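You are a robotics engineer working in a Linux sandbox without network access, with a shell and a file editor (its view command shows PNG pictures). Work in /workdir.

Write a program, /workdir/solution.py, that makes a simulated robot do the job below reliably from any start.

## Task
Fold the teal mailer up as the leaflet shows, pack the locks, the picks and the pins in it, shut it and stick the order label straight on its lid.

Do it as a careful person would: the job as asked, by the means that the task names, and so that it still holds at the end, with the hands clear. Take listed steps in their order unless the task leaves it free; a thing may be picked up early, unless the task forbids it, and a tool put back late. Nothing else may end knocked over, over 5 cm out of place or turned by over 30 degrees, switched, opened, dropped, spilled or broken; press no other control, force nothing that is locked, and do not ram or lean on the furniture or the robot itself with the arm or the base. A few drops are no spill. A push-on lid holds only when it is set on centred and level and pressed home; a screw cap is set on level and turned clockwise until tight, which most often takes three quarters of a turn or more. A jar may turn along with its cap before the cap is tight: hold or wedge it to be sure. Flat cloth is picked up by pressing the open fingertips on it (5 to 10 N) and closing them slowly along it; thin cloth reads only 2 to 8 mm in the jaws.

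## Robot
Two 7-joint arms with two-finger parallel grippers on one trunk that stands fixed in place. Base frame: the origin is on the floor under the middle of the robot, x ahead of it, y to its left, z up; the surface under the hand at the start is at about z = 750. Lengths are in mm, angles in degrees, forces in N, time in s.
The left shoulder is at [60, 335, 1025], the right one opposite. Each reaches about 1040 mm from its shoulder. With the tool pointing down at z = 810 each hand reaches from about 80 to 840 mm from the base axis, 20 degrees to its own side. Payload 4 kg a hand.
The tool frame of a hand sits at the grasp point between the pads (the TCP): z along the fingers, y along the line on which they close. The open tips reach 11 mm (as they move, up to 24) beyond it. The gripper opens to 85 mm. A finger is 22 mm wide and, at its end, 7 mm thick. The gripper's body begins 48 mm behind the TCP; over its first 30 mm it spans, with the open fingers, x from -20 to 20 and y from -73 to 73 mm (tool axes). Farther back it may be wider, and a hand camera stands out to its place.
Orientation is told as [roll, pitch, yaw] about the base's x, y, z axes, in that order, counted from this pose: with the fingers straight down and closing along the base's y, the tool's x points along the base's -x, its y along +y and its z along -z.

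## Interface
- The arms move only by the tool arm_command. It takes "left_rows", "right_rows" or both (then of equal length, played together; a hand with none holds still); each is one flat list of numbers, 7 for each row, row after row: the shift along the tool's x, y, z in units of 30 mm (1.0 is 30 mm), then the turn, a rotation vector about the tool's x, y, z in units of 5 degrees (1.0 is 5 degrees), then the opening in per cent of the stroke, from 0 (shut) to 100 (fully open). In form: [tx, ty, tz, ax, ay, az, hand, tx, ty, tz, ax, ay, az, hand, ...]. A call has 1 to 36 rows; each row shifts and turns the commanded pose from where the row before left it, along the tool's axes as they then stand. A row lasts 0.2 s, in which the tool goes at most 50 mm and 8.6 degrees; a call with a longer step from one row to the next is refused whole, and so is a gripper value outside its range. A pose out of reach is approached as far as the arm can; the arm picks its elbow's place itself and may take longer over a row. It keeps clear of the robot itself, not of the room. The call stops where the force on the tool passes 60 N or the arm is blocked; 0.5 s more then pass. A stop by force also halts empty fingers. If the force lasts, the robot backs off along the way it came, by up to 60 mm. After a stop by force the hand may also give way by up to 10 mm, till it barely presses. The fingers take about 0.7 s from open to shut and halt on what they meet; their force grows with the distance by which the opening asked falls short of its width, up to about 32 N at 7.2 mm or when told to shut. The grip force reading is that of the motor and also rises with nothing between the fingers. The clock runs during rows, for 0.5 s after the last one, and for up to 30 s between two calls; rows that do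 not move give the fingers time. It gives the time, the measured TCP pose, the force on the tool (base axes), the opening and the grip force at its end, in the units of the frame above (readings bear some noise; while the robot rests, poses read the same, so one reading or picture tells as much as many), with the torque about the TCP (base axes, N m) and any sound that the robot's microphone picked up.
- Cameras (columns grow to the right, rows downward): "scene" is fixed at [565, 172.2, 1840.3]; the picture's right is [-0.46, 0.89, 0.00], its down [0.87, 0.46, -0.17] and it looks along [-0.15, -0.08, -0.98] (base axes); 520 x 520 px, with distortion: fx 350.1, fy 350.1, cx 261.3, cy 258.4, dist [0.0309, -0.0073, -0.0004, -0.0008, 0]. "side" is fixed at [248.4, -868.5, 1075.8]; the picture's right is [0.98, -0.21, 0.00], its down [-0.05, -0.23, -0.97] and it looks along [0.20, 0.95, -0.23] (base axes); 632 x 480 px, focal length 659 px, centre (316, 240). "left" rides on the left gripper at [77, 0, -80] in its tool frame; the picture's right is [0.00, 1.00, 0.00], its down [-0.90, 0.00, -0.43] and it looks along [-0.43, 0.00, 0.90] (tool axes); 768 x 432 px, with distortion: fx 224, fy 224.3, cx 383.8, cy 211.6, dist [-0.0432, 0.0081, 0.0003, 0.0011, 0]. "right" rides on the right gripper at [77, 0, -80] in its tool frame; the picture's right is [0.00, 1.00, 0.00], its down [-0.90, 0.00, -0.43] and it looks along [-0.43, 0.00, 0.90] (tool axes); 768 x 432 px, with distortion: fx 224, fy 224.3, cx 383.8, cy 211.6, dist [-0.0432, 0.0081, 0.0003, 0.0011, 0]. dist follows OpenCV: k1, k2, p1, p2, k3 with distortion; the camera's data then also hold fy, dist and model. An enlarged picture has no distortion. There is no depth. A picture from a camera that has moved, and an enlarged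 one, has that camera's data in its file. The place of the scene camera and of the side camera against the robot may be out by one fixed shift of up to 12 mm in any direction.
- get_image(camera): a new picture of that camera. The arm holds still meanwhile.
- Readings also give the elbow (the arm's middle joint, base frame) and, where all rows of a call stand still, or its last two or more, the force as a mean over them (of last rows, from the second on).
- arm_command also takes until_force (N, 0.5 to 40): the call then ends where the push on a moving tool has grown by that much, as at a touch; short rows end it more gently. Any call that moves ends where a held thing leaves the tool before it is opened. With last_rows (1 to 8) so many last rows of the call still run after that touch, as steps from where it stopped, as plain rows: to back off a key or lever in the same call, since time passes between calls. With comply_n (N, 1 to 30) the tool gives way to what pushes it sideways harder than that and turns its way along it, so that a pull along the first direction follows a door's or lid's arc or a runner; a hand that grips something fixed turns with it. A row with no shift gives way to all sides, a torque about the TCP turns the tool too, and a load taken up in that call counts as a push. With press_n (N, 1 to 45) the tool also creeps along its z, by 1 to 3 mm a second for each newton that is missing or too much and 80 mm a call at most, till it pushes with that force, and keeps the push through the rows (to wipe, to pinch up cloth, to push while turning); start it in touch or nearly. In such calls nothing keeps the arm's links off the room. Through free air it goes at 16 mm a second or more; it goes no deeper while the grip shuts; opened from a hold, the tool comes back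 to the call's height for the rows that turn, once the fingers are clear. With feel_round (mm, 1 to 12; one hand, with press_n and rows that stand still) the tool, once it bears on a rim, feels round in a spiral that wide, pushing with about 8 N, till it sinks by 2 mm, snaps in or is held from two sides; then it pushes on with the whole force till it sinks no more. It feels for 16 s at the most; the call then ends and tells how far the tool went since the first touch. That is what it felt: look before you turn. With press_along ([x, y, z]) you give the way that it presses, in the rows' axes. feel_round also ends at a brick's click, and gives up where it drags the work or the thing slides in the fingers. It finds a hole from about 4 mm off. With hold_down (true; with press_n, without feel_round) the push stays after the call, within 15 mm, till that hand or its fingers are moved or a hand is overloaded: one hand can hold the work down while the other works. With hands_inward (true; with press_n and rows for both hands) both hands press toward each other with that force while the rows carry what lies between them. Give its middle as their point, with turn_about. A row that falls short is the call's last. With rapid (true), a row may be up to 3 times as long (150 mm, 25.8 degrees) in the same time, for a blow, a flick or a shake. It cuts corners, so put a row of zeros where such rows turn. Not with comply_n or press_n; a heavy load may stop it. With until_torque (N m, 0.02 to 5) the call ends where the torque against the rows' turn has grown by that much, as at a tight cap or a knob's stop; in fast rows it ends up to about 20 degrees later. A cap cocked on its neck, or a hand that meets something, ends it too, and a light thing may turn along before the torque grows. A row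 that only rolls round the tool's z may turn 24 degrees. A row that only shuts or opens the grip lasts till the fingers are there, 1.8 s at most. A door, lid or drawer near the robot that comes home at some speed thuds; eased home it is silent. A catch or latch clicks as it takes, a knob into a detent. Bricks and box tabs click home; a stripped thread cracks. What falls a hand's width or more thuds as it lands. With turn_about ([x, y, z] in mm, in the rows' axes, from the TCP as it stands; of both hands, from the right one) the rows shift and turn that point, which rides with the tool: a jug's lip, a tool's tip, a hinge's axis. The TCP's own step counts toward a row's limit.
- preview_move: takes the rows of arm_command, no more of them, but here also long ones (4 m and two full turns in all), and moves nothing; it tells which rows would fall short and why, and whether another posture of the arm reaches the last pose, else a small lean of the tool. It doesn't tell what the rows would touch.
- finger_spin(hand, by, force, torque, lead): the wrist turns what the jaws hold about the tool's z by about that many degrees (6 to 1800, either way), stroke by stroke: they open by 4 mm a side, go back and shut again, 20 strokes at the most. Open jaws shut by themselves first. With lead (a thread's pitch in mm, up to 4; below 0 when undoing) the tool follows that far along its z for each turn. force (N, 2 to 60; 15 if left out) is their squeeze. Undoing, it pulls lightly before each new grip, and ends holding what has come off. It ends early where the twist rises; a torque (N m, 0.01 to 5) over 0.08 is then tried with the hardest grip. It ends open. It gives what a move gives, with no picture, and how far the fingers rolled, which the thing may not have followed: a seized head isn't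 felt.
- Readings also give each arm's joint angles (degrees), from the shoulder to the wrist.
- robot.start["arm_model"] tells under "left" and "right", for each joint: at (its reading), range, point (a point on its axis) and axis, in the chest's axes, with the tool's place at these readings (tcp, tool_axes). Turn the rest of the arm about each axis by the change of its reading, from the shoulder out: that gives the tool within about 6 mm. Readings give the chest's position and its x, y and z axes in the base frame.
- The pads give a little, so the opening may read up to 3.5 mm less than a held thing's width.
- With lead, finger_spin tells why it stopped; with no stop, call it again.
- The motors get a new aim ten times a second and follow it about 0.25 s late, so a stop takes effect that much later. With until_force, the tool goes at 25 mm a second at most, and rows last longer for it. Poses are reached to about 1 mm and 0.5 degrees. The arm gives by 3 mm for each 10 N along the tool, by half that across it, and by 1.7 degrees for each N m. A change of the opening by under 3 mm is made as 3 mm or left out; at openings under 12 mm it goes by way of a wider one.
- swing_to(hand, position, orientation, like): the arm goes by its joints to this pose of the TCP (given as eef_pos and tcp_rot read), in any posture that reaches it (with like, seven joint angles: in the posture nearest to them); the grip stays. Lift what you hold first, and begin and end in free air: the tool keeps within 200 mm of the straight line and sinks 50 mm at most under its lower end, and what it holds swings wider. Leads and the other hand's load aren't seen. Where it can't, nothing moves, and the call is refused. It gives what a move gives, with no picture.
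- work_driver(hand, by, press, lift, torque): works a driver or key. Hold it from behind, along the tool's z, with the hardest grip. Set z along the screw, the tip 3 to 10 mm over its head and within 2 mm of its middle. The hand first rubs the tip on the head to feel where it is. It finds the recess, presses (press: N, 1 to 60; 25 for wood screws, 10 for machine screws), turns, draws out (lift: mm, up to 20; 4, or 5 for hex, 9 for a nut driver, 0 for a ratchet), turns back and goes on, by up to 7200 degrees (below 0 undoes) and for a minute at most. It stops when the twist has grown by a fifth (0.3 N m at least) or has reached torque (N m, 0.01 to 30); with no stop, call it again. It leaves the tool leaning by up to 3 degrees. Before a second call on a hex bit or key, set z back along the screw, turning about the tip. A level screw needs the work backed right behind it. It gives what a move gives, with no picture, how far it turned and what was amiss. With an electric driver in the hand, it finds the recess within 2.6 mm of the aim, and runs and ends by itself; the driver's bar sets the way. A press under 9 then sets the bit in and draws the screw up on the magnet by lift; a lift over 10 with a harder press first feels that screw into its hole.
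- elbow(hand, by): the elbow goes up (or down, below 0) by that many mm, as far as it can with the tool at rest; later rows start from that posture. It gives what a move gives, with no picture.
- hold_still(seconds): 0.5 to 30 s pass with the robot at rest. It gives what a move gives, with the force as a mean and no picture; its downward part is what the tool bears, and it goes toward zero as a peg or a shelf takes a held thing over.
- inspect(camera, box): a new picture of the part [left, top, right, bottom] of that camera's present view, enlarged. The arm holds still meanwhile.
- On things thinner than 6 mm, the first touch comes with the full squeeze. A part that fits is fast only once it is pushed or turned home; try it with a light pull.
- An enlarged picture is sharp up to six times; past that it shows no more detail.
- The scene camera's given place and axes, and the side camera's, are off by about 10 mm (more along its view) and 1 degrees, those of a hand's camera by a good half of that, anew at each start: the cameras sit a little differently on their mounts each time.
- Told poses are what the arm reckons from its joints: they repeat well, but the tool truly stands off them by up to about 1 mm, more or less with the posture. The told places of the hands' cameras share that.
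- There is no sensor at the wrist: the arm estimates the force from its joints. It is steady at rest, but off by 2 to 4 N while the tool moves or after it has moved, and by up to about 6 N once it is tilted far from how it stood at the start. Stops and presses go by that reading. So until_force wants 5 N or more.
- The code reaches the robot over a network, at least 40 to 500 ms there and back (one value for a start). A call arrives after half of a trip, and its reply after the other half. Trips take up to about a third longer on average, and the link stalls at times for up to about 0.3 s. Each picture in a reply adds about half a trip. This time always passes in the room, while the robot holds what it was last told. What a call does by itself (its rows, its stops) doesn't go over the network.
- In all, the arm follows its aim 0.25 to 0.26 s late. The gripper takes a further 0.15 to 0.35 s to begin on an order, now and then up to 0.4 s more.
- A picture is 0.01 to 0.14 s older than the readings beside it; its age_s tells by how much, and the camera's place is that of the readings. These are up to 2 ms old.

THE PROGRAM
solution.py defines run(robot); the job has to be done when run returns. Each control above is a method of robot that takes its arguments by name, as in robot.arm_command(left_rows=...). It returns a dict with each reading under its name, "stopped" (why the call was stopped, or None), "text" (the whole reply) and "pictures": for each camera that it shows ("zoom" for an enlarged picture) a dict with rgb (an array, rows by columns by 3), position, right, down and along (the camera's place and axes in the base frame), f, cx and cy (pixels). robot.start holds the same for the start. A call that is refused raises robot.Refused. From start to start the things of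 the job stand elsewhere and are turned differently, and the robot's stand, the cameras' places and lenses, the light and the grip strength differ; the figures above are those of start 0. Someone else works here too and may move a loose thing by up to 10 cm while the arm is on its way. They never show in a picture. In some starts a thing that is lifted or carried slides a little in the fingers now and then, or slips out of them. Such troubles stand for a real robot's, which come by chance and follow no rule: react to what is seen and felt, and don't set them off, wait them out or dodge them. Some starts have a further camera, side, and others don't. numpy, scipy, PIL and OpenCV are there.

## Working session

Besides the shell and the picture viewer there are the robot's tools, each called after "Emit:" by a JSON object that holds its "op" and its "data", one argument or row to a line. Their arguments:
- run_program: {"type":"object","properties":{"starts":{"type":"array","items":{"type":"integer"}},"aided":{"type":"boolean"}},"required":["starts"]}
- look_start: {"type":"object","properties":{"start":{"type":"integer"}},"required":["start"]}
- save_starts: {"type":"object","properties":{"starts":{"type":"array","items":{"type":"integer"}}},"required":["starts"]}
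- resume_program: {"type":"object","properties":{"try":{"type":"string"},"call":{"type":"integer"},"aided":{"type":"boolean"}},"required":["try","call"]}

Start 0 reads:
time_s: 0.0
left_eef_pos: [447.0, 511.8, 1086.1]
left_tcp_rot: [0.0, 0.0, 0.0]
left_wrist_force: [0.0, 0.0, 0.0]
left_wrist_torque: [0.0, 0.0, 0.0]
left_opening: 85.1
left_finger_force: 0.0
left_joint angles: [3.7, 17.8, 41.1, 81.4, -11.6, 85.1, -143.0]
left_elbow: [193.2, 327.8, 1424.1]
right_eef_pos: [374.9, 29.9, 1094.4]
right_tcp_rot: [0.0, 0.0, 0.0]
right_wrist_force: [0.0, 0.0, 0.0]
right_wrist_torque: [0.0, 0.0, 0.0]
right_opening: 85.1
right_finger_force: 0.2
right_joint angles: [49.7, 22.9, 1.6, 68.6, -0.6, 88.5, 131.9]
right_elbow: [170.0, -208.0, 1412.1]
chest position: [-0.0, -0.1, 1025.0]
chest axes: [[1.0, -0.0004, 0.0], [0.0004, 1.0, 0.0], [0.0, 0.0, 1.0]]
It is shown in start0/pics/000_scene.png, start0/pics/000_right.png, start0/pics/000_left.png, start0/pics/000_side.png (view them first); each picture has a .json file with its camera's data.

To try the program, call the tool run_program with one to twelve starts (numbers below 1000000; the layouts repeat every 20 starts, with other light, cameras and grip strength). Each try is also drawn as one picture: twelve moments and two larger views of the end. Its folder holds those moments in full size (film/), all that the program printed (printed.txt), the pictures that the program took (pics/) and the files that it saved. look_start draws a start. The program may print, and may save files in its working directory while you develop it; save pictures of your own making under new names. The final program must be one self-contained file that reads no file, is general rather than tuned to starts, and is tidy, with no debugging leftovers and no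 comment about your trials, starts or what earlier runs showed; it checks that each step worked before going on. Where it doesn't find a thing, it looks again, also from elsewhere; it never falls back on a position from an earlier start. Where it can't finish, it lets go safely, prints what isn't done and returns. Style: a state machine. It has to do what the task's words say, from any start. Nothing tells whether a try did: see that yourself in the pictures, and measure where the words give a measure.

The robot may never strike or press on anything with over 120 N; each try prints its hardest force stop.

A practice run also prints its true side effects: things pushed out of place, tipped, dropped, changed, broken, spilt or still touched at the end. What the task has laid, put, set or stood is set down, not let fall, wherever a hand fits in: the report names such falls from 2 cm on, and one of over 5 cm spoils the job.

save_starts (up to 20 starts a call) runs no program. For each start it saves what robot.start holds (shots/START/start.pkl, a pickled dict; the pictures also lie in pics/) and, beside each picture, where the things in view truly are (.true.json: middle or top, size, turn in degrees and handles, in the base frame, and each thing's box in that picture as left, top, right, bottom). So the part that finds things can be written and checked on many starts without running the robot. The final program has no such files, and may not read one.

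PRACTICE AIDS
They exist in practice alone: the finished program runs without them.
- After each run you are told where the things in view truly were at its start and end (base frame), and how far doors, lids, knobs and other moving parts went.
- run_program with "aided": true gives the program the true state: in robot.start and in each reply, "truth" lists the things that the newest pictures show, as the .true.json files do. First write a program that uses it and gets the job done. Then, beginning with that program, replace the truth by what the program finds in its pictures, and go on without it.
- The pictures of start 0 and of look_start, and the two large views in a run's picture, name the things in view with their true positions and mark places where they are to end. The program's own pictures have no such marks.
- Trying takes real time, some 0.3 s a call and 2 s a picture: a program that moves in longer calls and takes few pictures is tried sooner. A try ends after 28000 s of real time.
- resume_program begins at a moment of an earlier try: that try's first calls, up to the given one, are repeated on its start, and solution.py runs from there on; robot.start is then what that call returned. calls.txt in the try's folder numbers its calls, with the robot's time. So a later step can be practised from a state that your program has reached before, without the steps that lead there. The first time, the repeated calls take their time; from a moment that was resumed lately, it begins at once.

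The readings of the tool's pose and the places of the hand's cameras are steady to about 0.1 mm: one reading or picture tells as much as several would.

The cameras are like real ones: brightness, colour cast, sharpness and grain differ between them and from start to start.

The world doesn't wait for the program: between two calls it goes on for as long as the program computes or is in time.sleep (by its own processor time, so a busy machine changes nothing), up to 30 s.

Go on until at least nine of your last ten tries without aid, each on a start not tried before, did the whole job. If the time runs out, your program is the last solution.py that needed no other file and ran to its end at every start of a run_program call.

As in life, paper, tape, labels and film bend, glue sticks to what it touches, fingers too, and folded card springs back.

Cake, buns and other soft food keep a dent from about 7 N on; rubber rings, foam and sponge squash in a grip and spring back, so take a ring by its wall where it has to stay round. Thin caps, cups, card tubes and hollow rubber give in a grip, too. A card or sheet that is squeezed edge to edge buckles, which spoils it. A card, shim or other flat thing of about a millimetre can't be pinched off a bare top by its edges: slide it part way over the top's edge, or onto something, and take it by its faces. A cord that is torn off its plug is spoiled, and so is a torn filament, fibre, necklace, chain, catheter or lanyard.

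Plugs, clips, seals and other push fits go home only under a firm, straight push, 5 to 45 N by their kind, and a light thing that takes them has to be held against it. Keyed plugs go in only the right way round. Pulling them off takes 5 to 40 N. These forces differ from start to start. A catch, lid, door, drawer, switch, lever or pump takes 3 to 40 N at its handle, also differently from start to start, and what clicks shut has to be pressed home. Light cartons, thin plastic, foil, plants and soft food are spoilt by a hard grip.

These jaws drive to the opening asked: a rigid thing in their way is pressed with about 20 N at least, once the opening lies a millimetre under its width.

```bash
cd /workdir; ls -laR . | head -50; nproc; free -g; python3 -c "import cv2, numpy, scipy; print(cv2.__version__, numpy.__version__, scipy.__version__)"; python3 --version
```

```text
.:
total 16
drwxr-xr-x  4 agent agent 4096 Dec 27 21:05 .
drwxr-xr-x 22 root  root  4096 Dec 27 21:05 ..
drwxr-xr-x  2 agent agent 4096 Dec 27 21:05 pics
drwxr-xr-x  3 agent agent 4096 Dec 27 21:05 start0

./pics:
total 8
drwxr-xr-x 2 agent agent 4096 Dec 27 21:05 .
drwxr-xr-x 4 agent agent 4096 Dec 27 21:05 ..

./start0:
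total 12
drwxr-xr-x 3 agent agent 4096 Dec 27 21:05 .
drwxr-xr-x 4 agent agent 4096 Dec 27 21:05 ..
drwxr-xr-x 2 agent agent 4096 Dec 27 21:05 pics

./start0/pics:
total 1828
drwxr-xr-x 2 agent agent   4096 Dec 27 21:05 .
drwxr-xr-x 3 agent agent   4096 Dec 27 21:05 ..
-rw-r--r-- 1 agent agent    270 Jan  1  1970 000_left.json
-rw-r--r-- 1 agent agent 509836 Jan  1  1970 000_left.png
-rw-r--r-- 1 agent agent    272 Jan  1  1970 000_right.json
-rw-r--r-- 1 agent agent 475193 Jan  1  1970 000_right.png
-rw-r--r-- 1 agent agent    276 Jan  1  1970 000_scene.json
-rw-r--r-- 1 agent agent 461570 Jan  1  1970 000_scene.png
-rw-r--r-- 1 agent agent    195 Jan  1  1970 000_side.json
-rw-r--r-- 1 agent agent 392749 Jan  1  1970 000_side.png
2
               total        used        free      shared  buff/cache   available
Mem:               3           0           3           0           0           3
Swap:              0           0           0
4.12.0 2.3.5 1.16.1
Python 3.13.15
```

View /workdir/start0/pics/000_scene.png

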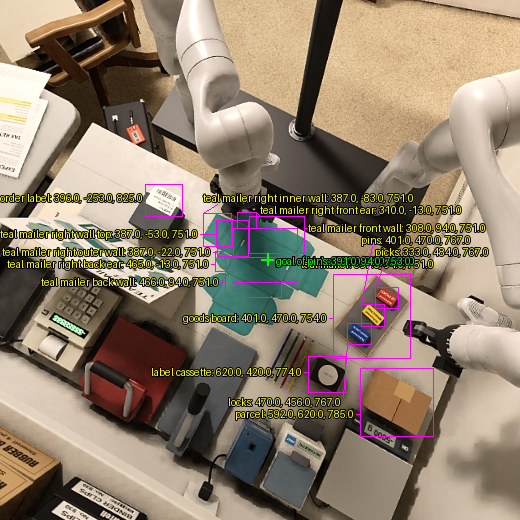

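View /workdir/start0/pics/000_right.png

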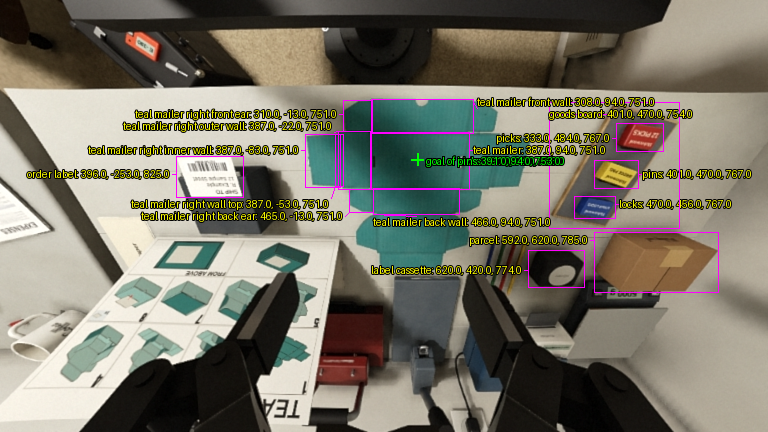

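View /workdir/start0/pics/000_left.png

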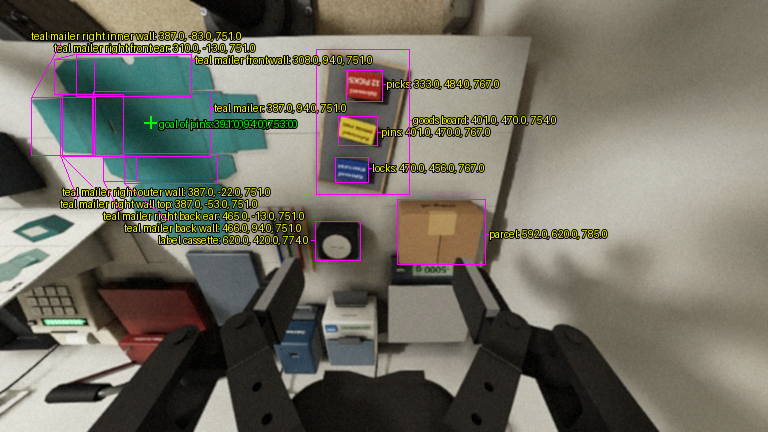

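View /workdir/start0/pics/000_side.png

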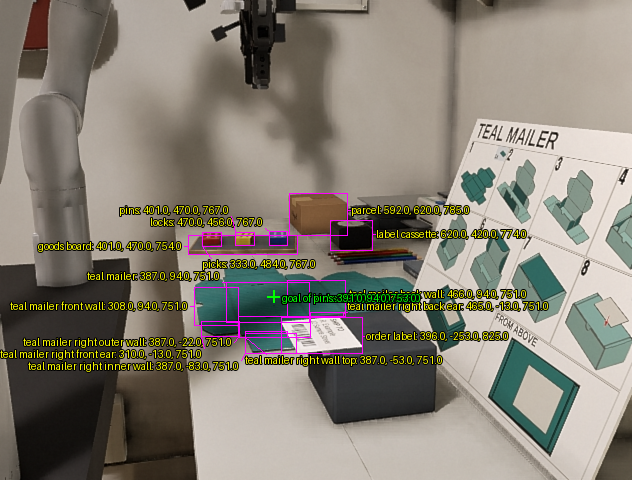

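Emit:
{"op": "save_starts", "data": {
  "starts": [0,1,2,3,4,5,6,7,8,9,10,11,12,13,14,15,16,17,18,19]
}}

```text
shots/0: start.pkl, pics/000_scene.true.json, pics/000_right.true.json, pics/000_left.true.json, pics/000_side.true.json
shots/1: start.pkl, pics/000_scene.true.json, pics/000_right.true.json, pics/000_left.true.json, pics/000_side.true.json
shots/2: start.pkl, pics/000_scene.true.json, pics/000_right.true.json, pics/000_left.true.json, pics/000_side.true.json
shots/3: start.pkl, pics/000_scene.true.json, pics/000_right.true.json, pics/000_left.true.json, pics/000_side.true.json
shots/4: start.pkl, pics/000_scene.true.json, pics/000_right.true.json, pics/000_left.true.json, pics/000_side.true.json
shots/5: start.pkl, pics/000_scene.true.json, pics/000_right.true.json, pics/000_left.true.json, pics/000_side.true.json
shots/6: start.pkl, pics/000_scene.true.json, pics/000_right.true.json, pics/000_left.true.json, pics/000_side.true.json
shots/7: start.pkl, pics/000_scene.true.json, pics/000_right.true.json, pics/000_left.true.json, pics/000_side.true.json
shots/8: start.pkl, pics/000_scene.true.json, pics/000_right.true.json, pics/000_left.true.json, pics/000_side.true.json
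shots/9: start.pkl, pics/000_scene.true.json, pics/000_right.true.json, pics/000_left.true.json, pics/000_side.true.json
shots/10: start.pkl, pics/000_scene.true.json, pics/000_right.true.json, pics/000_left.true.json, pics/000_side.true.json
shots/11: start.pkl, pics/000_scene.true.json, pics/000_right.true.json, pics/000_left.true.json, pics/000_side.true.json
shots/12: start.pkl, pics/000_scene.true.json, pics/000_right.true.json, pics/000_left.true.json, pics/000_side.true.json
shots/13: start.pkl, pics/000_scene.true.json, pics/000_right.true.json, pics/000_left.true.json, pics/000_side.true.json
shots/14: start.pkl, pics/000_scene.true.json, pics/000_right.true.json, pics/000_left.true.json, pics/000_side.true.json
shots/15: start.pkl, pics/000_scene.true.json, pics/000_right.true.json, pics/000_left.true.json, pics/000_side.true.json
shots/16: start.pkl, pics/000_scene.true.json, pics/000_right.true.json, pics/000_left.true.json, pics/000_side.true.json
shots/17: start.pkl, pics/000_scene.true.json, pics/000_right.true.json, pics/000_left.true.json, pics/000_side.true.json
shots/18: start.pkl, pics/000_scene.true.json, pics/000_right.true.json, pics/000_left.true.json, pics/000_side.true.json
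shots/19: start.pkl, pics/000_scene.true.json, pics/000_right.true.json, pics/000_left.true.json, pics/000_side.true.json
```

```bash
cd /workdir; for f in start0/pics/*.json; do echo $f; cat $f; echo; done
```

```text
start0/pics/000_left.json
{"position": [370.3, 512.5, 1166.5], "right": [-0.0016, 1.0, 0.0003], "down": [0.9034, 0.0013, 0.4288], "along": [0.4288, 0.0009, -0.9034], "f": 224.0, "cx": 383.8, "cy": 211.6, "fy": 224.3, "dist": [-0.0432, 0.0081, 0.0003, 0.0011, 0], "model": "radial", "age_s": 0.09}
start0/pics/000_right.json
{"position": [298.0, 29.3, 1175.7], "right": [-0.0014, 1.0, -0.0009], "down": [0.9033, 0.0016, 0.4291], "along": [0.4291, -0.0002, -0.9033], "f": 224.0, "cx": 383.8, "cy": 211.6, "fy": 224.3, "dist": [-0.0432, 0.0081, 0.0003, 0.0011, 0], "model": "radial", "age_s": 0.089}
start0/pics/000_scene.json
{"position": [565.0, 172.2, 1840.3], "right": [-0.4624, 0.8867, 0.0], "down": [0.8732, 0.4554, -0.1735], "along": [-0.1538, -0.0802, -0.9848], "f": 350.1, "cx": 261.3, "cy": 258.4, "fy": 350.1, "dist": [0.0309, -0.0073, -0.0004, -0.0008, 0], "model": "radial", "age_s": 0.073}
start0/pics/000_side.json
{"position": [248.4, -868.5, 1075.8], "right": [0.978, -0.2088, 0.0], "down": [-0.0482, -0.2259, -0.973], "along": [0.2032, 0.9515, -0.2309], "f": 659.4, "cx": 316.0, "cy": 240.0, "age_s": 0.086}
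```

```bash
cd /workdir; ls shots/0/pics; cat shots/0/pics/000_right.true.json; echo; python3 -c "
import pickle
s=pickle.load(open('shots/0/start.pkl','rb'))
for k,v in s.items():
    if k=='pictures':
        for c,p in v.items(): print(c,{a:(b if a!='rgb' else b.shape) for a,b in p.items()})
    else: print(k,':',v)
"
```

```text
000_left.json
000_left.png
000_left.true.json
000_right.json
000_right.png
000_right.true.json
000_scene.json
000_scene.png
000_scene.true.json
000_side.json
000_side.png
000_side.true.json
{"time_s": 0.0, "things": [{"name": "teal mailer", "centre": [387.0, 94.0, 751.0], "size": [176.0, 103.0, 3.0], "yaw": -90.0, "tilt": 0, "foot_top_z": [750.0, 753.0], "box": [370, 132, 469, 189]}, {"name": "locks", "centre": [470.0, 456.0, 767.0], "size": [58.0, 36.0, 16.0], "yaw": -99.0, "tilt": 0, "foot_top_z": [759.0, 775.0], "box": [574, 196, 615, 218]}, {"name": "teal mailer inside", "top": [391.0, 94.0, 753.0], "size": [132.0, 76.0], "yaw": -90.0}, {"name": "picks", "centre": [333.0, 484.0, 767.0], "size": [56.0, 38.0, 16.0], "yaw": -97.0, "tilt": 0, "foot_top_z": [759.0, 775.0], "box": [616, 123, 663, 151]}, {"name": "pins", "centre": [401.0, 470.0, 767.0], "size": [60.0, 32.0, 16.0], "yaw": -106.0, "tilt": 0, "foot_top_z": [759.0, 775.0], "box": [594, 160, 638, 188]}, {"name": "order label", "centre": [396.0, -253.0, 825.0], "size": [90.0, 66.0, 0.0], "yaw": -89.0, "tilt": 0, "foot_top_z": [825.0, 826.0], "box": [176, 156, 243, 197]}, {"name": "goods board", "centre": [401.0, 470.0, 754.0], "size": [130.0, 220.0, 9.0], "yaw": -102.0, "tilt": 0, "foot_top_z": [750.0, 759.0], "box": [549, 102, 679, 228]}, {"name": "teal mailer right outer wall", "centre": [387.0, -22.0, 751.0], "moves": "turns", "axis": [-1.0, 0.0, 0.0], "pivot": [387.0, 6.0, 751.0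], "now": -0.0, "shut_open": [90.0, 0.0], "box": [338, 131, 371, 189]}, {"name": "parcel", "centre": [592.0, 620.0, 785.0], "size": [150.0, 110.0, 70.0], "yaw": -90.0, "tilt": 0, "foot_top_z": [750.0, 820.0], "box": [594, 232, 718, 292]}, {"name": "teal mailer right front ear", "centre": [310.0, -13.0, 751.0], "handles": [[313.0, -31.0, 751.0]], "moves": "turns", "axis": [-1.0, 0.0, 0.0], "pivot": [307.0, 9.0, 751.0], "now": -0.0, "shut_open": [90.0, 0.0], "box": [343, 100, 372, 131]}, {"name": "teal mailer right wall top", "centre": [387.0, -53.0, 751.0], "moves": "turns", "axis": [-1.0, 0.0, 0.0], "pivot": [387.0, -49.0, 751.0], "now": -0.0, "shut_open": [90.0, 0.0], "box": [335, 134, 343, 186]}, {"name": "teal mailer front wall", "centre": [308.0, 94.0, 751.0], "moves": "turns", "axis": [0.0, 1.0, 0.0], "pivot": [336.0, 94.0, 751.0], "now": 0.0, "shut_open": [90.0, 0.0], "box": [371, 99, 473, 133]}, {"name": "teal mailer right back ear", "centre": [465.0, -13.0, 751.0], "handles": [[461.0, -30.0, 751.0]], "moves": "turns", "axis": [-1.0, 0.0, 0.0], "pivot": [467.0, 9.0, 751.0], "now": 0.0, "shut_open": [90.0, 0.0], "box": [349, 189, 373, 212]}, {"name": "teal mailer back wall", "centre": [466.0, 94.0, 751.0], "moves": "turns", "axis": [0.0, -1.0, 0.0], "pivot": [439.0, 94.0, 751.0], "now": -0.0, "shut_open": [90.0, 0.0], "box": [373, 188, 459, 214]}, {"name": "teal mailer right inner wall", "centre": [387.0, -83.0, 751.0], "handles": [[387.0, -102.0, 751.0]], "moves": "turns", "axis": [-1.0, 0.0, 0.0], "pivot": [387.0, -56.0, 751.0], "now": -0.0, "shut_open": [90.0, 0.0], "box": [305, 134, 340, 187]}, {"name": "label cassette", "centre": [620.0, 420.0, 774.0], "size": [86.0, 72.0, 48.0], "yaw": -90.0, "tilt": 0, "foot_top_z": [750.0, 798.0], "box": [528, 250, 584, 287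]}]}
stopped : None
text : time_s: 0.0
left_eef_pos: [447.0, 511.8, 1086.1]
left_tcp_rot: [0.0, 0.0, 0.0]
left_wrist_force: [0.0, 0.0, 0.0]
left_wrist_torque: [0.0, 0.0, 0.0]
left_opening: 85.1
left_finger_force: 0.0
left_joint angles: [3.7, 17.8, 41.1, 81.4, -11.6, 85.1, -143.0]
left_elbow: [193.2, 327.8, 1424.1]
right_eef_pos: [374.9, 29.9, 1094.4]
right_tcp_rot: [0.0, 0.0, 0.0]
right_wrist_force: [0.0, 0.0, 0.0]
right_wrist_torque: [0.0, 0.0, 0.0]
right_opening: 85.1
right_finger_force: 0.2
right_joint angles: [49.7, 22.9, 1.6, 68.6, -0.6, 88.5, 131.9]
right_elbow: [170.0, -208.0, 1412.1]
chest position: [-0.0, -0.1, 1025.0]
chest axes: [[1.0, -0.0004, 0.0], [0.0004, 1.0, 0.0], [0.0, 0.0, 1.0]]
time_s : 0.0
left_eef_pos : [447.0, 511.8, 1086.1]
left_tcp_rot : [0.0, 0.0, 0.0]
left_wrist_force : [0.0, 0.0, 0.0]
left_wrist_torque : [0.0, 0.0, 0.0]
left_opening : 85.1
left_finger_force : 0.0
left_joint angles : [3.7, 17.8, 41.1, 81.4, -11.6, 85.1, -143.0]
left_elbow : [193.2, 327.8, 1424.1]
right_eef_pos : [374.9, 29.9, 1094.4]
right_tcp_rot : [0.0, 0.0, 0.0]
right_wrist_force : [0.0, 0.0, 0.0]
right_wrist_torque : [0.0, 0.0, 0.0]
right_opening : 85.1
right_finger_force : 0.2
right_joint angles : [49.7, 22.9, 1.6, 68.6, -0.6, 88.5, 131.9]
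right_elbow : [170.0, -208.0, 1412.1]
chest position : [-0.0, -0.1, 1025.0]
chest axes : [[1.0, -0.0004, 0.0], [0.0004, 1.0, 0.0], [0.0, 0.0, 1.0]]
scene {'position': array([ 565. ,  172.2, 1840.3]), 'right': array([-0.4624,  0.8867,  0.    ]), 'down': array([ 0.8732,  0.4554, -0.1735]), 'along': array([-0.1538, -0.0802, -0.9848]), 'f': 350.1, 'cx': 261.3, 'cy': 258.4, 'fy': 350.1, 'dist': array([ 0.0309, -0.0073, -0.0004, -0.0008,  0.    ]), 'model': 'radial', 'age_s': 0.073, 'rgb': (520, 520, 3)}
right {'position': array([ 298. ,   29.3, 1175.7]), 'right': array([-1.4e-03,  1.0e+00, -9.0e-04]), 'down': array([0.9033, 0.0016, 0.4291]), 'along': array([ 4.291e-01, -2.000e-04, -9.033e-01]), 'f': 224.0, 'cx': 383.8, 'cy': 211.6, 'fy': 224.3, 'dist': array([-0.0432,  0.0081,  0.0003,  0.0011,  0.    ]), 'model': 'radial', 'age_s': 0.089, 'rgb': (432, 768, 3)}
left {'position': array([ 370.3,  512.5, 1166.5]), 'right': array([-1.6e-03,  1.0e+00,  3.0e-04]), 'down': array([0.9034, 0.0013, 0.4288]), 'along': array([ 4.288e-01,  9.000e-04, -9.034e-01]), 'f': 224.0, 'cx': 383.8, 'cy': 211.6, 'fy': 224.3, 'dist': array([-0.0432,  0.0081,  0.0003,  0.0011,  0.    ]), 'model': 'radial', 'age_s': 0.09, 'rgb': (432, 768, 3)}
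side {'position': array([ 248.4, -868.5, 1075.8]), 'right': array([ 0.978 , -0.2088,  0.    ]), 'down': array([-0.0482, -0.2259, -0.973 ]), 'along': array([ 0.2032,  0.9515, -0.2309]), 'f': 659.4, 'cx': 316.0, 'cy': 240.0, 'age_s': 0.086, 'rgb': (480, 632, 3)}
arm_model : {'left': {'at': [3.71, 17.83, 41.14, 81.43, -11.65, 85.06, -143.0], 'range': [[-175.0, 175.0], [-126.0, 126.0], [-175.0, 175.0], [2.0, 145.0], [-175.0, 175.0], [-117.0, 117.0], [-175.0, 175.0]], 'point': [[60.0, 330.0, -128.4], [60.3, 335.4, 0.0], [125.0, 337.6, 200.3], [193.0, 328.3, 399.3], [362.4, 448.4, 380.1], [446.7, 511.9, 370.9], [446.8, 511.8, 203.5]], 'axis': [[0.0, 0.0, -1.0], [0.0647, 0.9979, 0.0], [0.3055, -0.0198, 0.952], [-0.5763, 0.792, 0.2014], [0.7951, 0.6004, -0.0861], [-0.6026, 0.798, 0.0003], [-0.0001, 0.0003, -1.0]], 'slides': [False, False, False, False, False, False, False], 'tcp': [446.8, 511.8, 61.4], 'tool_axes': [[-1.0, -0.001, 0.0001], [-0.001, 1.0, 0.0003], [-0.0001, 0.0003, -1.0]]}, 'right': {'at': [49.69, 22.93, 1.65, 68.55, -0.61, 88.54, 131.87], 'range': [[-175.0, 175.0], [-126.0, 126.0], [-175.0, 175.0], [2.0, 145.0], [-175.0, 175.0], [-117.0, 117.0], [-175.0, 175.0]], 'point': [[60.0, -330.0, -128.4], [64.1, -333.5, 0.0], [122.0, -275.1, 193.8], [170.3, -208.3, 387.4], [304.5, -48.9, 382.0], [375.0, 30.1, 379.3], [374.9, 30.2, 211.8]], 'axis': [[0.0, 0.0, 1.0], [-0.7626, 0.6469, 0.0], [-0.2521, -0.2971, -0.921], [-0.7451, 0.6669, -0.0112], [-0.6669, -0.7447, 0.0257], [-0.745, 0.6671, -0.0005], [-0.0003, 0.0005, 1.0]], 'slides': [False, False, False, False, False, False, False], 'tcp': [375.0, 30.1, 69.8], 'tool_axes': [[-1.0, -0.0005, -0.0003], [-0.0005, 1.0, -0.0005], [0.0003, -0.0005, -1.0]]}}
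```

```bash
cd /workdir; cat > /tmp/summ.py <<'E'
import json,glob,pickle
for s in range(20):
    th={}
    for f in glob.glob(f'shots/{s}/pics/*.true.json'):
        for t in json.load(open(f))['things']:
            th[t['name']]=t
    st=pickle.load(open(f'shots/{s}/start.pkl','rb'))
    print('==',s,st['left_eef_pos'],st['right_eef_pos'],st['chest position'],list(st['pictures']))
    for n in sorted(th):
        t=th[n]
        if 'moves' in t and s>1: continue
        print('   ',n,{k:v for k,v in t.items() if k not in('name','box','tilt','foot_top_z')})
E
python3 /tmp/summ.py
```

```text
== 0 [447.0, 511.8, 1086.1] [374.9, 29.9, 1094.4] [-0.0, -0.1, 1025.0] ['scene', 'right', 'left', 'side']
    goods board {'centre': [401.0, 470.0, 754.0], 'size': [130.0, 220.0, 9.0], 'yaw': -102.0}
    label cassette {'centre': [620.0, 420.0, 774.0], 'size': [86.0, 72.0, 48.0], 'yaw': -90.0}
    locks {'centre': [470.0, 456.0, 767.0], 'size': [58.0, 36.0, 16.0], 'yaw': -99.0}
    order label {'centre': [396.0, -253.0, 825.0], 'size': [90.0, 66.0, 0.0], 'yaw': -89.0}
    parcel {'centre': [592.0, 620.0, 785.0], 'size': [150.0, 110.0, 70.0], 'yaw': -90.0}
    picks {'centre': [333.0, 484.0, 767.0], 'size': [56.0, 38.0, 16.0], 'yaw': -97.0}
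    pins {'centre': [401.0, 470.0, 767.0], 'size': [60.0, 32.0, 16.0], 'yaw': -106.0}
    teal mailer {'centre': [387.0, 94.0, 751.0], 'size': [176.0, 103.0, 3.0], 'yaw': -90.0}
    teal mailer back wall {'centre': [466.0, 94.0, 751.0], 'moves': 'turns', 'axis': [0.0, -1.0, 0.0], 'pivot': [439.0, 94.0, 751.0], 'now': -0.0, 'shut_open': [90.0, 0.0]}
    teal mailer front wall {'centre': [308.0, 94.0, 751.0], 'moves': 'turns', 'axis': [0.0, 1.0, 0.0], 'pivot': [336.0, 94.0, 751.0], 'now': 0.0, 'shut_open': [90.0, 0.0]}
    teal mailer inside {'top': [391.0, 94.0, 753.0], 'size': [132.0, 76.0], 'yaw': -90.0}
    teal mailer right back ear {'centre': [465.0, -13.0, 751.0], 'handles': [[461.0, -30.0, 751.0]], 'moves': 'turns', 'axis': [-1.0, 0.0, 0.0], 'pivot': [467.0, 9.0, 751.0], 'now': 0.0, 'shut_open': [90.0, 0.0]}
    teal mailer right front ear {'centre': [310.0, -13.0, 751.0], 'handles': [[313.0, -31.0, 751.0]], 'moves': 'turns', 'axis': [-1.0, 0.0, 0.0], 'pivot': [307.0, 9.0, 751.0], 'now': -0.0, 'shut_open': [90.0, 0.0]}
    teal mailer right inner wall {'centre': [387.0, -83.0, 751.0], 'handles': [[387.0, -102.0, 751.0]], 'moves': 'turns', 'axis': [-1.0, 0.0, 0.0], 'pivot': [387.0, -56.0, 751.0], 'now': -0.0, 'shut_open': [90.0, 0.0]}
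    teal mailer right outer wall {'centre': [387.0, -22.0, 751.0], 'moves': 'turns', 'axis': [-1.0, 0.0, 0.0], 'pivot': [387.0, 6.0, 751.0], 'now': -0.0, 'shut_open': [90.0, 0.0]}
    teal mailer right wall top {'centre': [387.0, -53.0, 751.0], 'moves': 'turns', 'axis': [-1.0, 0.0, 0.0], 'pivot': [387.0, -49.0, 751.0], 'now': -0.0, 'shut_open': [90.0, 0.0]}
== 1 [500.0, 212.8, 1009.2] [507.8, -193.5, 988.6] [0.1, -0.0, 1024.9] ['scene', 'right', 'left', 'side']
    goods board {'centre': [358.0, 256.0, 754.0], 'size': [130.0, 220.0, 9.0], 'yaw': 173.0}
    label cassette {'centre': [620.0, 220.0, 774.0], 'size': [86.0, 72.0, 48.0], 'yaw': -90.0}
    locks {'centre': [349.0, 187.0, 767.0], 'size': [58.0, 36.0, 16.0], 'yaw': 176.0}
    order label {'centre': [390.0, -450.0, 825.0], 'size': [90.0, 66.0, 0.0], 'yaw': -90.0}
    picks {'centre': [366.0, 326.0, 767.0], 'size': [56.0, 38.0, 16.0], 'yaw': 178.0}
    pins {'centre': [358.0, 256.0, 767.0], 'size': [60.0, 32.0, 16.0], 'yaw': 169.0}
    teal mailer {'centre': [371.0, -108.0, 751.0], 'size': [176.0, 103.0, 3.0], 'yaw': -66.0}
    teal mailer back wall {'centre': [444.0, -76.0, 751.0], 'moves': 'turns', 'axis': [0.41, -0.91, 0.0], 'pivot': [418.0, -87.0, 751.0], 'now': -0.0, 'shut_open': [90.0, 0.0]}
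    teal mailer inside {'top': [375.0, -107.0, 753.0], 'size': [132.0, 76.0], 'yaw': -66.0}
    teal mailer lid {'centre': [514.0, -45.0, 751.0], 'moves': 'turns', 'axis': [0.41, -0.91, 0.0], 'pivot': [469.0, -65.0, 751.0], 'now': -0.0, 'shut_open': [90.0, 0.0]}
    teal mailer right back ear {'centre': [486.0, -175.0, 751.0], 'handles': [[489.0, -192.0, 751.0]], 'moves': 'turns', 'axis': [-0.91, -0.41, 0.0], 'pivot': [479.0, -153.0, 751.0], 'now': 0.0, 'shut_open': [90.0, 0.0]}
    teal mailer right front ear {'centre': [344.0, -238.0, 751.0], 'handles': [[355.0, -252.0, 751.0]], 'moves': 'turns', 'axis': [-0.91, -0.41, 0.0], 'pivot': [333.0, -218.0, 751.0], 'now': -0.0, 'shut_open': [90.0, 0.0]}
    teal mailer right inner wall {'centre': [443.0, -270.0, 751.0], 'handles': [[451.0, -288.0, 751.0]], 'moves': 'turns', 'axis': [-0.91, -0.41, 0.0], 'pivot': [433.0, -245.0, 751.0], 'now': -0.0, 'shut_open': [90.0, 0.0]}
    teal mailer right lid wing {'centre': [554.0, -133.0, 751.0], 'handles': [[571.0, -145.0, 751.0]], 'moves': 'turns', 'axis': [-0.91, -0.41, 0.0], 'pivot': [544.0, -116.0, 751.0], 'now': 0.0, 'shut_open': [90.0, 0.0]}
    teal mailer right outer wall {'centre': [419.0, -214.0, 751.0], 'moves': 'turns', 'axis': [-0.91, -0.41, 0.0], 'pivot': [407.0, -189.0, 751.0], 'now': -0.0, 'shut_open': [90.0, 0.0]}
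    teal mailer right wall top {'centre': [431.0, -243.0, 751.0], 'moves': 'turns', 'axis': [-0.91, -0.41, 0.0], 'pivot': [430.0, -239.0, 751.0], 'now': -0.0, 'shut_open': [90.0, 0.0]}
== 2 [481.3, 253.1, 1004.0] [432.6, -155.2, 1062.8] [0.2, 0.1, 1024.7] ['scene', 'right', 'left', 'side']
    goods board {'centre': [338.0, 287.0, 754.0], 'size': [130.0, 220.0, 9.0], 'yaw': -10.0}
    label cassette {'centre': [570.0, 270.0, 774.0], 'size': [86.0, 72.0, 48.0], 'yaw': -90.0}
    locks {'centre': [351.0, 356.0, 767.0], 'size': [58.0, 36.0, 16.0], 'yaw': -7.0}
    order label {'centre': [341.0, -412.0, 825.0], 'size': [90.0, 66.0, 0.0], 'yaw': -90.0}
    parcel {'centre': [542.0, 470.0, 785.0], 'size': [150.0, 110.0, 70.0], 'yaw': -90.0}
    pencil {'centre': [590.0, 125.0, 753.0], 'size': [8.0, 7.0, 176.0], 'yaw': -90.0}
    picks {'centre': [325.0, 219.0, 767.0], 'size': [56.0, 38.0, 16.0], 'yaw': -5.0}
    pins {'centre': [338.0, 287.0, 767.0], 'size': [60.0, 32.0, 16.0], 'yaw': -14.0}
    teal mailer {'centre': [320.0, -35.0, 751.0], 'size': [176.0, 103.0, 3.0], 'yaw': -117.0}
    teal mailer inside {'top': [324.0, -37.0, 753.0], 'size': [132.0, 76.0], 'yaw': -117.0}
== 3 [453.2, 300.0, 1081.4] [512.6, -180.1, 988.9] [0.2, -0.1, 1024.9] ['scene', 'right', 'left', 'side']
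    label feeder {'centre': [490.0, -350.0, 787.0], 'size': [120.0, 118.0, 75.0], 'yaw': -90.0}
    locks {'centre': [373.0, 282.0, 767.0], 'size': [58.0, 36.0, 16.0], 'yaw': 92.0}
    mailer leaflet {'centre': [678.0, -375.0, 893.0], 'size': [420.0, 145.0, 287.0], 'yaw': -90.0}
    order label {'centre': [440.0, -350.0, 825.0], 'size': [90.0, 66.0, 0.0], 'yaw': -90.0}
    picks {'centre': [513.0, 280.0, 767.0], 'size': [56.0, 38.0, 16.0], 'yaw': 94.0}
    pins {'centre': [443.0, 281.0, 767.0], 'size': [60.0, 32.0, 16.0], 'yaw': 85.0}
    teal mailer {'centre': [449.0, -4.0, 751.0], 'size': [176.0, 103.0, 3.0], 'yaw': -95.0}
    teal mailer inside {'top': [453.0, -5.0, 753.0], 'size': [132.0, 76.0], 'yaw': -95.0}
== 4 [507.4, 368.3, 1013.2] [450.8, -90.5, 1077.8] [0.2, 0.1, 1024.8] ['scene', 'right', 'left', 'side']
    goods board {'centre': [525.0, 383.0, 754.0], 'size': [130.0, 220.0, 9.0], 'yaw': -15.0}
    label cassette {'centre': [720.0, 370.0, 774.0], 'size': [86.0, 72.0, 48.0], 'yaw': -90.0}
    locks {'centre': [543.0, 450.0, 767.0], 'size': [58.0, 36.0, 16.0], 'yaw': -12.0}
    order label {'centre': [478.0, -306.0, 825.0], 'size': [90.0, 66.0, 0.0], 'yaw': -90.0}
    picks {'centre': [507.0, 315.0, 767.0], 'size': [56.0, 38.0, 16.0], 'yaw': -10.0}
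    pins {'centre': [525.0, 383.0, 767.0], 'size': [60.0, 32.0, 16.0], 'yaw': -19.0}
    teal mailer {'centre': [489.0, 36.0, 751.0], 'size': [176.0, 103.0, 3.0], 'yaw': -99.0}
    teal mailer inside {'top': [493.0, 35.0, 753.0], 'size': [132.0, 76.0], 'yaw': -99.0}
== 5 [400.2, 482.7, 1093.5] [375.5, -28.4, 1066.8] [-0.1, 0.1, 1024.9] ['scene', 'right', 'left', 'side']
    goods board {'centre': [554.0, 479.0, 754.0], 'size': [130.0, 220.0, 9.0], 'yaw': 83.0}
    label feeder {'centre': [540.0, -258.0, 787.0], 'size': [120.0, 118.0, 75.0], 'yaw': -91.0}
    locks {'centre': [485.0, 487.0, 767.0], 'size': [58.0, 36.0, 16.0], 'yaw': 86.0}
    order label {'centre': [490.0, -258.0, 825.0], 'size': [90.0, 66.0, 0.0], 'yaw': -91.0}
    picks {'centre': [624.0, 471.0, 767.0], 'size': [56.0, 38.0, 16.0], 'yaw': 88.0}
    pins {'centre': [554.0, 479.0, 767.0], 'size': [60.0, 32.0, 16.0], 'yaw': 79.0}
    teal mailer {'centre': [511.0, 155.0, 751.0], 'size': [176.0, 103.0, 3.0], 'yaw': -107.0}
    teal mailer inside {'top': [514.0, 153.0, 753.0], 'size': [132.0, 76.0], 'yaw': -107.0}
== 6 [421.9, 182.9, 1080.4] [525.5, -135.8, 1014.3] [0.1, 0.0, 1024.8] ['scene', 'right', 'left', 'side']
    locks {'centre': [449.0, 362.0, 767.0], 'size': [58.0, 36.0, 16.0], 'yaw': 18.0}
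    order label {'centre': [414.0, -401.0, 825.0], 'size': [90.0, 66.0, 0.0], 'yaw': -90.0}
    picks {'centre': [484.0, 226.0, 767.0], 'size': [56.0, 38.0, 16.0], 'yaw': 20.0}
    pins {'centre': [467.0, 294.0, 767.0], 'size': [60.0, 32.0, 16.0], 'yaw': 11.0}
    teal mailer {'centre': [439.0, -98.0, 751.0], 'size': [176.0, 103.0, 3.0], 'yaw': -61.0}
    teal mailer inside {'top': [442.0, -96.0, 753.0], 'size': [132.0, 76.0], 'yaw': -61.0}
== 7 [465.5, 278.9, 1093.2] [443.4, -122.7, 1091.2] [-0.1, 0.0, 1024.8] ['scene', 'right', 'left', 'side']
    goods board {'centre': [354.0, 327.0, 754.0], 'size': [130.0, 220.0, 9.0], 'yaw': 155.0}
    label cassette {'centre': [570.0, 270.0, 774.0], 'size': [86.0, 72.0, 48.0], 'yaw': -90.0}
    locks {'centre': [324.0, 264.0, 767.0], 'size': [58.0, 36.0, 16.0], 'yaw': 158.0}
    order label {'centre': [353.0, -414.0, 825.0], 'size': [90.0, 66.0, 0.0], 'yaw': -90.0}
    parcel {'centre': [542.0, 470.0, 785.0], 'size': [150.0, 110.0, 70.0], 'yaw': -90.0}
    picks {'centre': [385.0, 391.0, 767.0], 'size': [56.0, 38.0, 16.0], 'yaw': 160.0}
    pins {'centre': [354.0, 327.0, 767.0], 'size': [60.0, 32.0, 16.0], 'yaw': 151.0}
    teal mailer {'centre': [357.0, -20.0, 751.0], 'size': [176.0, 103.0, 3.0], 'yaw': -117.0}
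    teal mailer inside {'top': [360.0, -22.0, 753.0], 'size': [132.0, 76.0], 'yaw': -117.0}
== 8 [460.7, 425.3, 1074.7] [375.7, 13.9, 1021.5] [0.1, -0.0, 1024.7] ['scene', 'right', 'left', 'side']
    locks {'centre': [464.0, 429.0, 767.0], 'size': [58.0, 36.0, 16.0], 'yaw': -106.0}
    order label {'centre': [383.0, -260.0, 825.0], 'size': [90.0, 66.0, 0.0], 'yaw': -90.0}
    picks {'centre': [331.0, 474.0, 767.0], 'size': [56.0, 38.0, 16.0], 'yaw': -104.0}
    pins {'centre': [397.0, 452.0, 767.0], 'size': [60.0, 32.0, 16.0], 'yaw': -113.0}
    teal mailer {'centre': [350.0, 48.0, 751.0], 'size': [176.0, 103.0, 3.0], 'yaw': -76.0}
    teal mailer inside {'top': [354.0, 49.0, 753.0], 'size': [132.0, 76.0], 'yaw': -76.0}
== 9 [422.9, 463.1, 1066.8] [376.1, -4.7, 1053.1] [0.0, -0.1, 1024.7] ['scene', 'right', 'left', 'side']
    goods board {'centre': [372.0, 434.0, 754.0], 'size': [130.0, 220.0, 9.0], 'yaw': 4.0}
    label cassette {'centre': [620.0, 420.0, 774.0], 'size': [86.0, 72.0, 48.0], 'yaw': -90.0}
    locks {'centre': [367.0, 504.0, 767.0], 'size': [58.0, 36.0, 16.0], 'yaw': 7.0}
    order label {'centre': [371.0, -253.0, 825.0], 'size': [90.0, 66.0, 0.0], 'yaw': -90.0}
    picks {'centre': [376.0, 364.0, 767.0], 'size': [56.0, 38.0, 16.0], 'yaw': 9.0}
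    pins {'centre': [372.0, 434.0, 767.0], 'size': [60.0, 32.0, 16.0], 'yaw': 0.0}
    teal mailer {'centre': [397.0, 93.0, 751.0], 'size': [176.0, 103.0, 3.0], 'yaw': -92.0}
    teal mailer inside {'top': [401.0, 93.0, 753.0], 'size': [132.0, 76.0], 'yaw': -92.0}
== 10 [422.9, 341.5, 1093.9] [375.4, -22.9, 1094.6] [-0.1, 0.2, 1024.8] ['scene', 'right', 'left', 'side']
    goods board {'centre': [449.0, 408.0, 754.0], 'size': [130.0, 220.0, 9.0], 'yaw': 8.0}
    locks {'centre': [440.0, 478.0, 767.0], 'size': [58.0, 36.0, 16.0], 'yaw': 11.0}
    order label {'centre': [446.0, -309.0, 825.0], 'size': [90.0, 66.0, 0.0], 'yaw': -89.0}
    picks {'centre': [459.0, 339.0, 767.0], 'size': [56.0, 38.0, 16.0], 'yaw': 13.0}
    pins {'centre': [449.0, 408.0, 767.0], 'size': [60.0, 32.0, 16.0], 'yaw': 4.0}
    teal mailer {'centre': [399.0, 42.0, 751.0], 'size': [176.0, 103.0, 3.0], 'yaw': -103.0}
    teal mailer inside {'top': [402.0, 41.0, 753.0], 'size': [132.0, 76.0], 'yaw': -103.0}
== 11 [493.0, 313.8, 1038.8] [454.5, -68.8, 1088.4] [0.2, 0.0, 1024.9] ['scene', 'right', 'left', 'side']
    goods board {'centre': [542.0, 365.0, 754.0], 'size': [130.0, 220.0, 9.0], 'yaw': -134.0}
    locks {'centre': [592.0, 316.0, 767.0], 'size': [58.0, 36.0, 16.0], 'yaw': -131.0}
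    order label {'centre': [508.0, -357.0, 825.0], 'size': [90.0, 66.0, 0.0], 'yaw': -91.0}
    picks {'centre': [492.0, 413.0, 767.0], 'size': [56.0, 38.0, 16.0], 'yaw': -129.0}
    pins {'centre': [542.0, 365.0, 767.0], 'size': [60.0, 32.0, 16.0], 'yaw': -138.0}
    teal mailer {'centre': [550.0, -30.0, 751.0], 'size': [176.0, 103.0, 3.0], 'yaw': -69.0}
    teal mailer inside {'top': [554.0, -29.0, 753.0], 'size': [132.0, 76.0], 'yaw': -69.0}
== 12 [489.4, 375.5, 1076.5] [374.5, -24.4, 1071.1] [-0.0, 0.1, 1024.9] ['scene', 'right', 'left', 'side']
    goods board {'centre': [541.0, 374.0, 754.0], 'size': [130.0, 220.0, 9.0], 'yaw': -58.0}
    locks {'centre': [600.0, 411.0, 767.0], 'size': [58.0, 36.0, 16.0], 'yaw': -55.0}
    order label {'centre': [541.0, -304.0, 825.0], 'size': [90.0, 66.0, 0.0], 'yaw': -90.0}
    picks {'centre': [482.0, 336.0, 767.0], 'size': [56.0, 38.0, 16.0], 'yaw': -53.0}
    pins {'centre': [541.0, 374.0, 767.0], 'size': [60.0, 32.0, 16.0], 'yaw': -62.0}
    teal mailer {'centre': [515.0, 42.0, 751.0], 'size': [176.0, 103.0, 3.0], 'yaw': -109.0}
    teal mailer inside {'top': [519.0, 40.0, 753.0], 'size': [132.0, 76.0], 'yaw': -109.0}
== 13 [444.5, 313.2, 1054.8] [458.3, -33.6, 988.0] [-0.2, -0.1, 1024.9] ['scene', 'right', 'left', 'side']
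    locks {'centre': [555.0, 316.0, 767.0], 'size': [58.0, 36.0, 16.0], 'yaw': 171.0}
    order label {'centre': [540.0, -350.0, 825.0], 'size': [90.0, 66.0, 0.0], 'yaw': -90.0}
    picks {'centre': [585.0, 453.0, 767.0], 'size': [56.0, 38.0, 16.0], 'yaw': 173.0}
    pins {'centre': [570.0, 384.0, 767.0], 'size': [60.0, 32.0, 16.0], 'yaw': 164.0}
    teal mailer {'centre': [528.0, 44.0, 751.0], 'size': [176.0, 103.0, 3.0], 'yaw': -114.0}
    teal mailer inside {'top': [532.0, 42.0, 753.0], 'size': [132.0, 76.0], 'yaw': -114.0}
== 14 [477.4, 418.2, 1000.6] [375.4, -19.9, 997.6] [0.1, 0.2, 1024.9] ['scene', 'right', 'left', 'side']
    goods board {'centre': [451.0, 355.0, 754.0], 'size': [130.0, 220.0, 9.0], 'yaw': -98.0}
    locks {'centre': [521.0, 345.0, 767.0], 'size': [58.0, 36.0, 16.0], 'yaw': -95.0}
    order label {'centre': [439.0, -307.0, 825.0], 'size': [90.0, 66.0, 0.0], 'yaw': -91.0}
    picks {'centre': [382.0, 365.0, 767.0], 'size': [56.0, 38.0, 16.0], 'yaw': -93.0}
    pins {'centre': [451.0, 355.0, 767.0], 'size': [60.0, 32.0, 16.0], 'yaw': -102.0}
    teal mailer {'centre': [404.0, 34.0, 751.0], 'size': [176.0, 103.0, 3.0], 'yaw': -76.0}
    teal mailer inside {'top': [408.0, 35.0, 753.0], 'size': [132.0, 76.0], 'yaw': -76.0}
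== 15 [480.2, 397.5, 1065.5] [528.7, -124.9, 996.6] [-0.2, -0.1, 1024.9] ['scene', 'right', 'left', 'side']
    goods board {'centre': [549.0, 432.0, 754.0], 'size': [130.0, 220.0, 9.0], 'yaw': 39.0}
    label feeder {'centre': [594.0, -310.0, 787.0], 'size': [120.0, 118.0, 75.0], 'yaw': -91.0}
    locks {'centre': [505.0, 486.0, 767.0], 'size': [58.0, 36.0, 16.0], 'yaw': 42.0}
    order label {'centre': [544.0, -310.0, 825.0], 'size': [90.0, 66.0, 0.0], 'yaw': -91.0}
    picks {'centre': [593.0, 378.0, 767.0], 'size': [56.0, 38.0, 16.0], 'yaw': 44.0}
    pins {'centre': [549.0, 432.0, 767.0], 'size': [60.0, 32.0, 16.0], 'yaw': 35.0}
    teal mailer {'centre': [507.0, 7.0, 751.0], 'size': [176.0, 103.0, 3.0], 'yaw': -74.0}
    teal mailer inside {'top': [511.0, 9.0, 753.0], 'size': [132.0, 76.0], 'yaw': -74.0}
== 16 [519.1, 161.6, 991.5] [456.5, -296.1, 1078.6] [-0.2, 0.1, 1024.7] ['scene', 'right', 'left', 'side']
    goods board {'centre': [457.0, 193.0, 754.0], 'size': [130.0, 220.0, 9.0], 'yaw': 105.0}
    label cassette {'centre': [670.0, 220.0, 774.0], 'size': [86.0, 72.0, 48.0], 'yaw': -90.0}
    locks {'centre': [390.0, 174.0, 767.0], 'size': [58.0, 36.0, 16.0], 'yaw': 108.0}
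    order label {'centre': [442.0, -449.0, 825.0], 'size': [90.0, 66.0, 0.0], 'yaw': -90.0}
    pencil {'centre': [690.0, 75.0, 753.0], 'size': [8.0, 7.0, 176.0], 'yaw': -90.0}
    picks {'centre': [525.0, 212.0, 767.0], 'size': [56.0, 38.0, 16.0], 'yaw': 110.0}
    pins {'centre': [457.0, 193.0, 767.0], 'size': [60.0, 32.0, 16.0], 'yaw': 101.0}
    teal mailer {'centre': [431.0, -147.0, 751.0], 'size': [176.0, 103.0, 3.0], 'yaw': -55.0}
    teal mailer inside {'top': [435.0, -145.0, 753.0], 'size': [132.0, 76.0], 'yaw': -55.0}
== 17 [450.5, 303.5, 1041.4] [452.0, -84.6, 1095.7] [-0.1, 0.1, 1024.7] ['scene', 'right', 'left', 'side']
    goods board {'centre': [357.0, 305.0, 754.0], 'size': [130.0, 220.0, 9.0], 'yaw': 173.0}
    label cassette {'centre': [570.0, 270.0, 774.0], 'size': [86.0, 72.0, 48.0], 'yaw': -90.0}
    locks {'centre': [348.0, 236.0, 767.0], 'size': [58.0, 36.0, 16.0], 'yaw': 176.0}
    order label {'centre': [341.0, -410.0, 825.0], 'size': [90.0, 66.0, 0.0], 'yaw': -89.0}
    parcel {'centre': [542.0, 470.0, 785.0], 'size': [150.0, 110.0, 70.0], 'yaw': -90.0}
    pencil {'centre': [590.0, 173.0, 753.0], 'size': [8.0, 7.0, 176.0], 'yaw': -90.0}
    picks {'centre': [365.0, 375.0, 767.0], 'size': [56.0, 38.0, 16.0], 'yaw': 178.0}
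    pins {'centre': [357.0, 305.0, 767.0], 'size': [60.0, 32.0, 16.0], 'yaw': 169.0}
    teal mailer {'centre': [344.0, -61.0, 751.0], 'size': [176.0, 103.0, 3.0], 'yaw': -79.0}
    teal mailer inside {'top': [347.0, -61.0, 753.0], 'size': [132.0, 76.0], 'yaw': -79.0}
== 18 [511.6, 182.0, 1031.0] [512.7, -180.8, 987.3] [0.1, -0.0, 1024.8] ['scene', 'right', 'left', 'side']
    goods board {'centre': [416.0, 222.0, 754.0], 'size': [130.0, 220.0, 9.0], 'yaw': -91.0}
    label cassette {'centre': [620.0, 220.0, 774.0], 'size': [86.0, 72.0, 48.0], 'yaw': -90.0}
    locks {'centre': [486.0, 220.0, 767.0], 'size': [58.0, 36.0, 16.0], 'yaw': -88.0}
    order label {'centre': [403.0, -459.0, 825.0], 'size': [90.0, 66.0, 0.0], 'yaw': -90.0}
    picks {'centre': [346.0, 223.0, 767.0], 'size': [56.0, 38.0, 16.0], 'yaw': -86.0}
    pins {'centre': [416.0, 222.0, 767.0], 'size': [60.0, 32.0, 16.0], 'yaw': -95.0}
    teal mailer {'centre': [354.0, -87.0, 751.0], 'size': [176.0, 103.0, 3.0], 'yaw': -83.0}
    teal mailer inside {'top': [358.0, -87.0, 753.0], 'size': [132.0, 76.0], 'yaw': -83.0}
== 19 [467.3, 589.8, 1015.5] [376.0, 20.3, 991.1] [-0.1, 0.0, 1024.8] ['scene', 'right', 'left', 'side']
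    goods board {'centre': [403.0, 434.0, 754.0], 'size': [130.0, 220.0, 9.0], 'yaw': 175.0}
    locks {'centre': [397.0, 364.0, 767.0], 'size': [58.0, 36.0, 16.0], 'yaw': 178.0}
    order label {'centre': [414.0, -251.0, 825.0], 'size': [90.0, 66.0, 0.0], 'yaw': -90.0}
    parcel {'centre': [642.0, 620.0, 785.0], 'size': [150.0, 110.0, 70.0], 'yaw': -90.0}
    picks {'centre': [409.0, 504.0, 767.0], 'size': [56.0, 38.0, 16.0], 'yaw': 180.0}
    pins {'centre': [403.0, 434.0, 767.0], 'size': [60.0, 32.0, 16.0], 'yaw': 171.0}
    teal mailer {'centre': [444.0, 104.0, 751.0], 'size': [176.0, 103.0, 3.0], 'yaw': -87.0}
    teal mailer inside {'top': [448.0, 104.0, 753.0], 'size': [132.0, 76.0], 'yaw': -87.0}
```

```bash
cd /workdir; python3 -c "
from PIL import Image
W=Image.new('RGB',(5*416,4*416))
for s in range(20):
    im=Image.open(f'shots/{s}/pics/000_scene.png').resize((416,416),Image.LANCZOS)
    W.paste(im,((s%5)*416,(s//5)*416))
W.save('/tmp/all_scene.png')
im=Image.open('shots/0/pics/000_right.png'); im.resize((1536,864),Image.LANCZOS).save('/tmp/a.png')
im=Image.open('shots/0/pics/000_side.png'); im.resize((1264,960),Image.LANCZOS).save('/tmp/b.png')
"
```

```text
(no output)
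```

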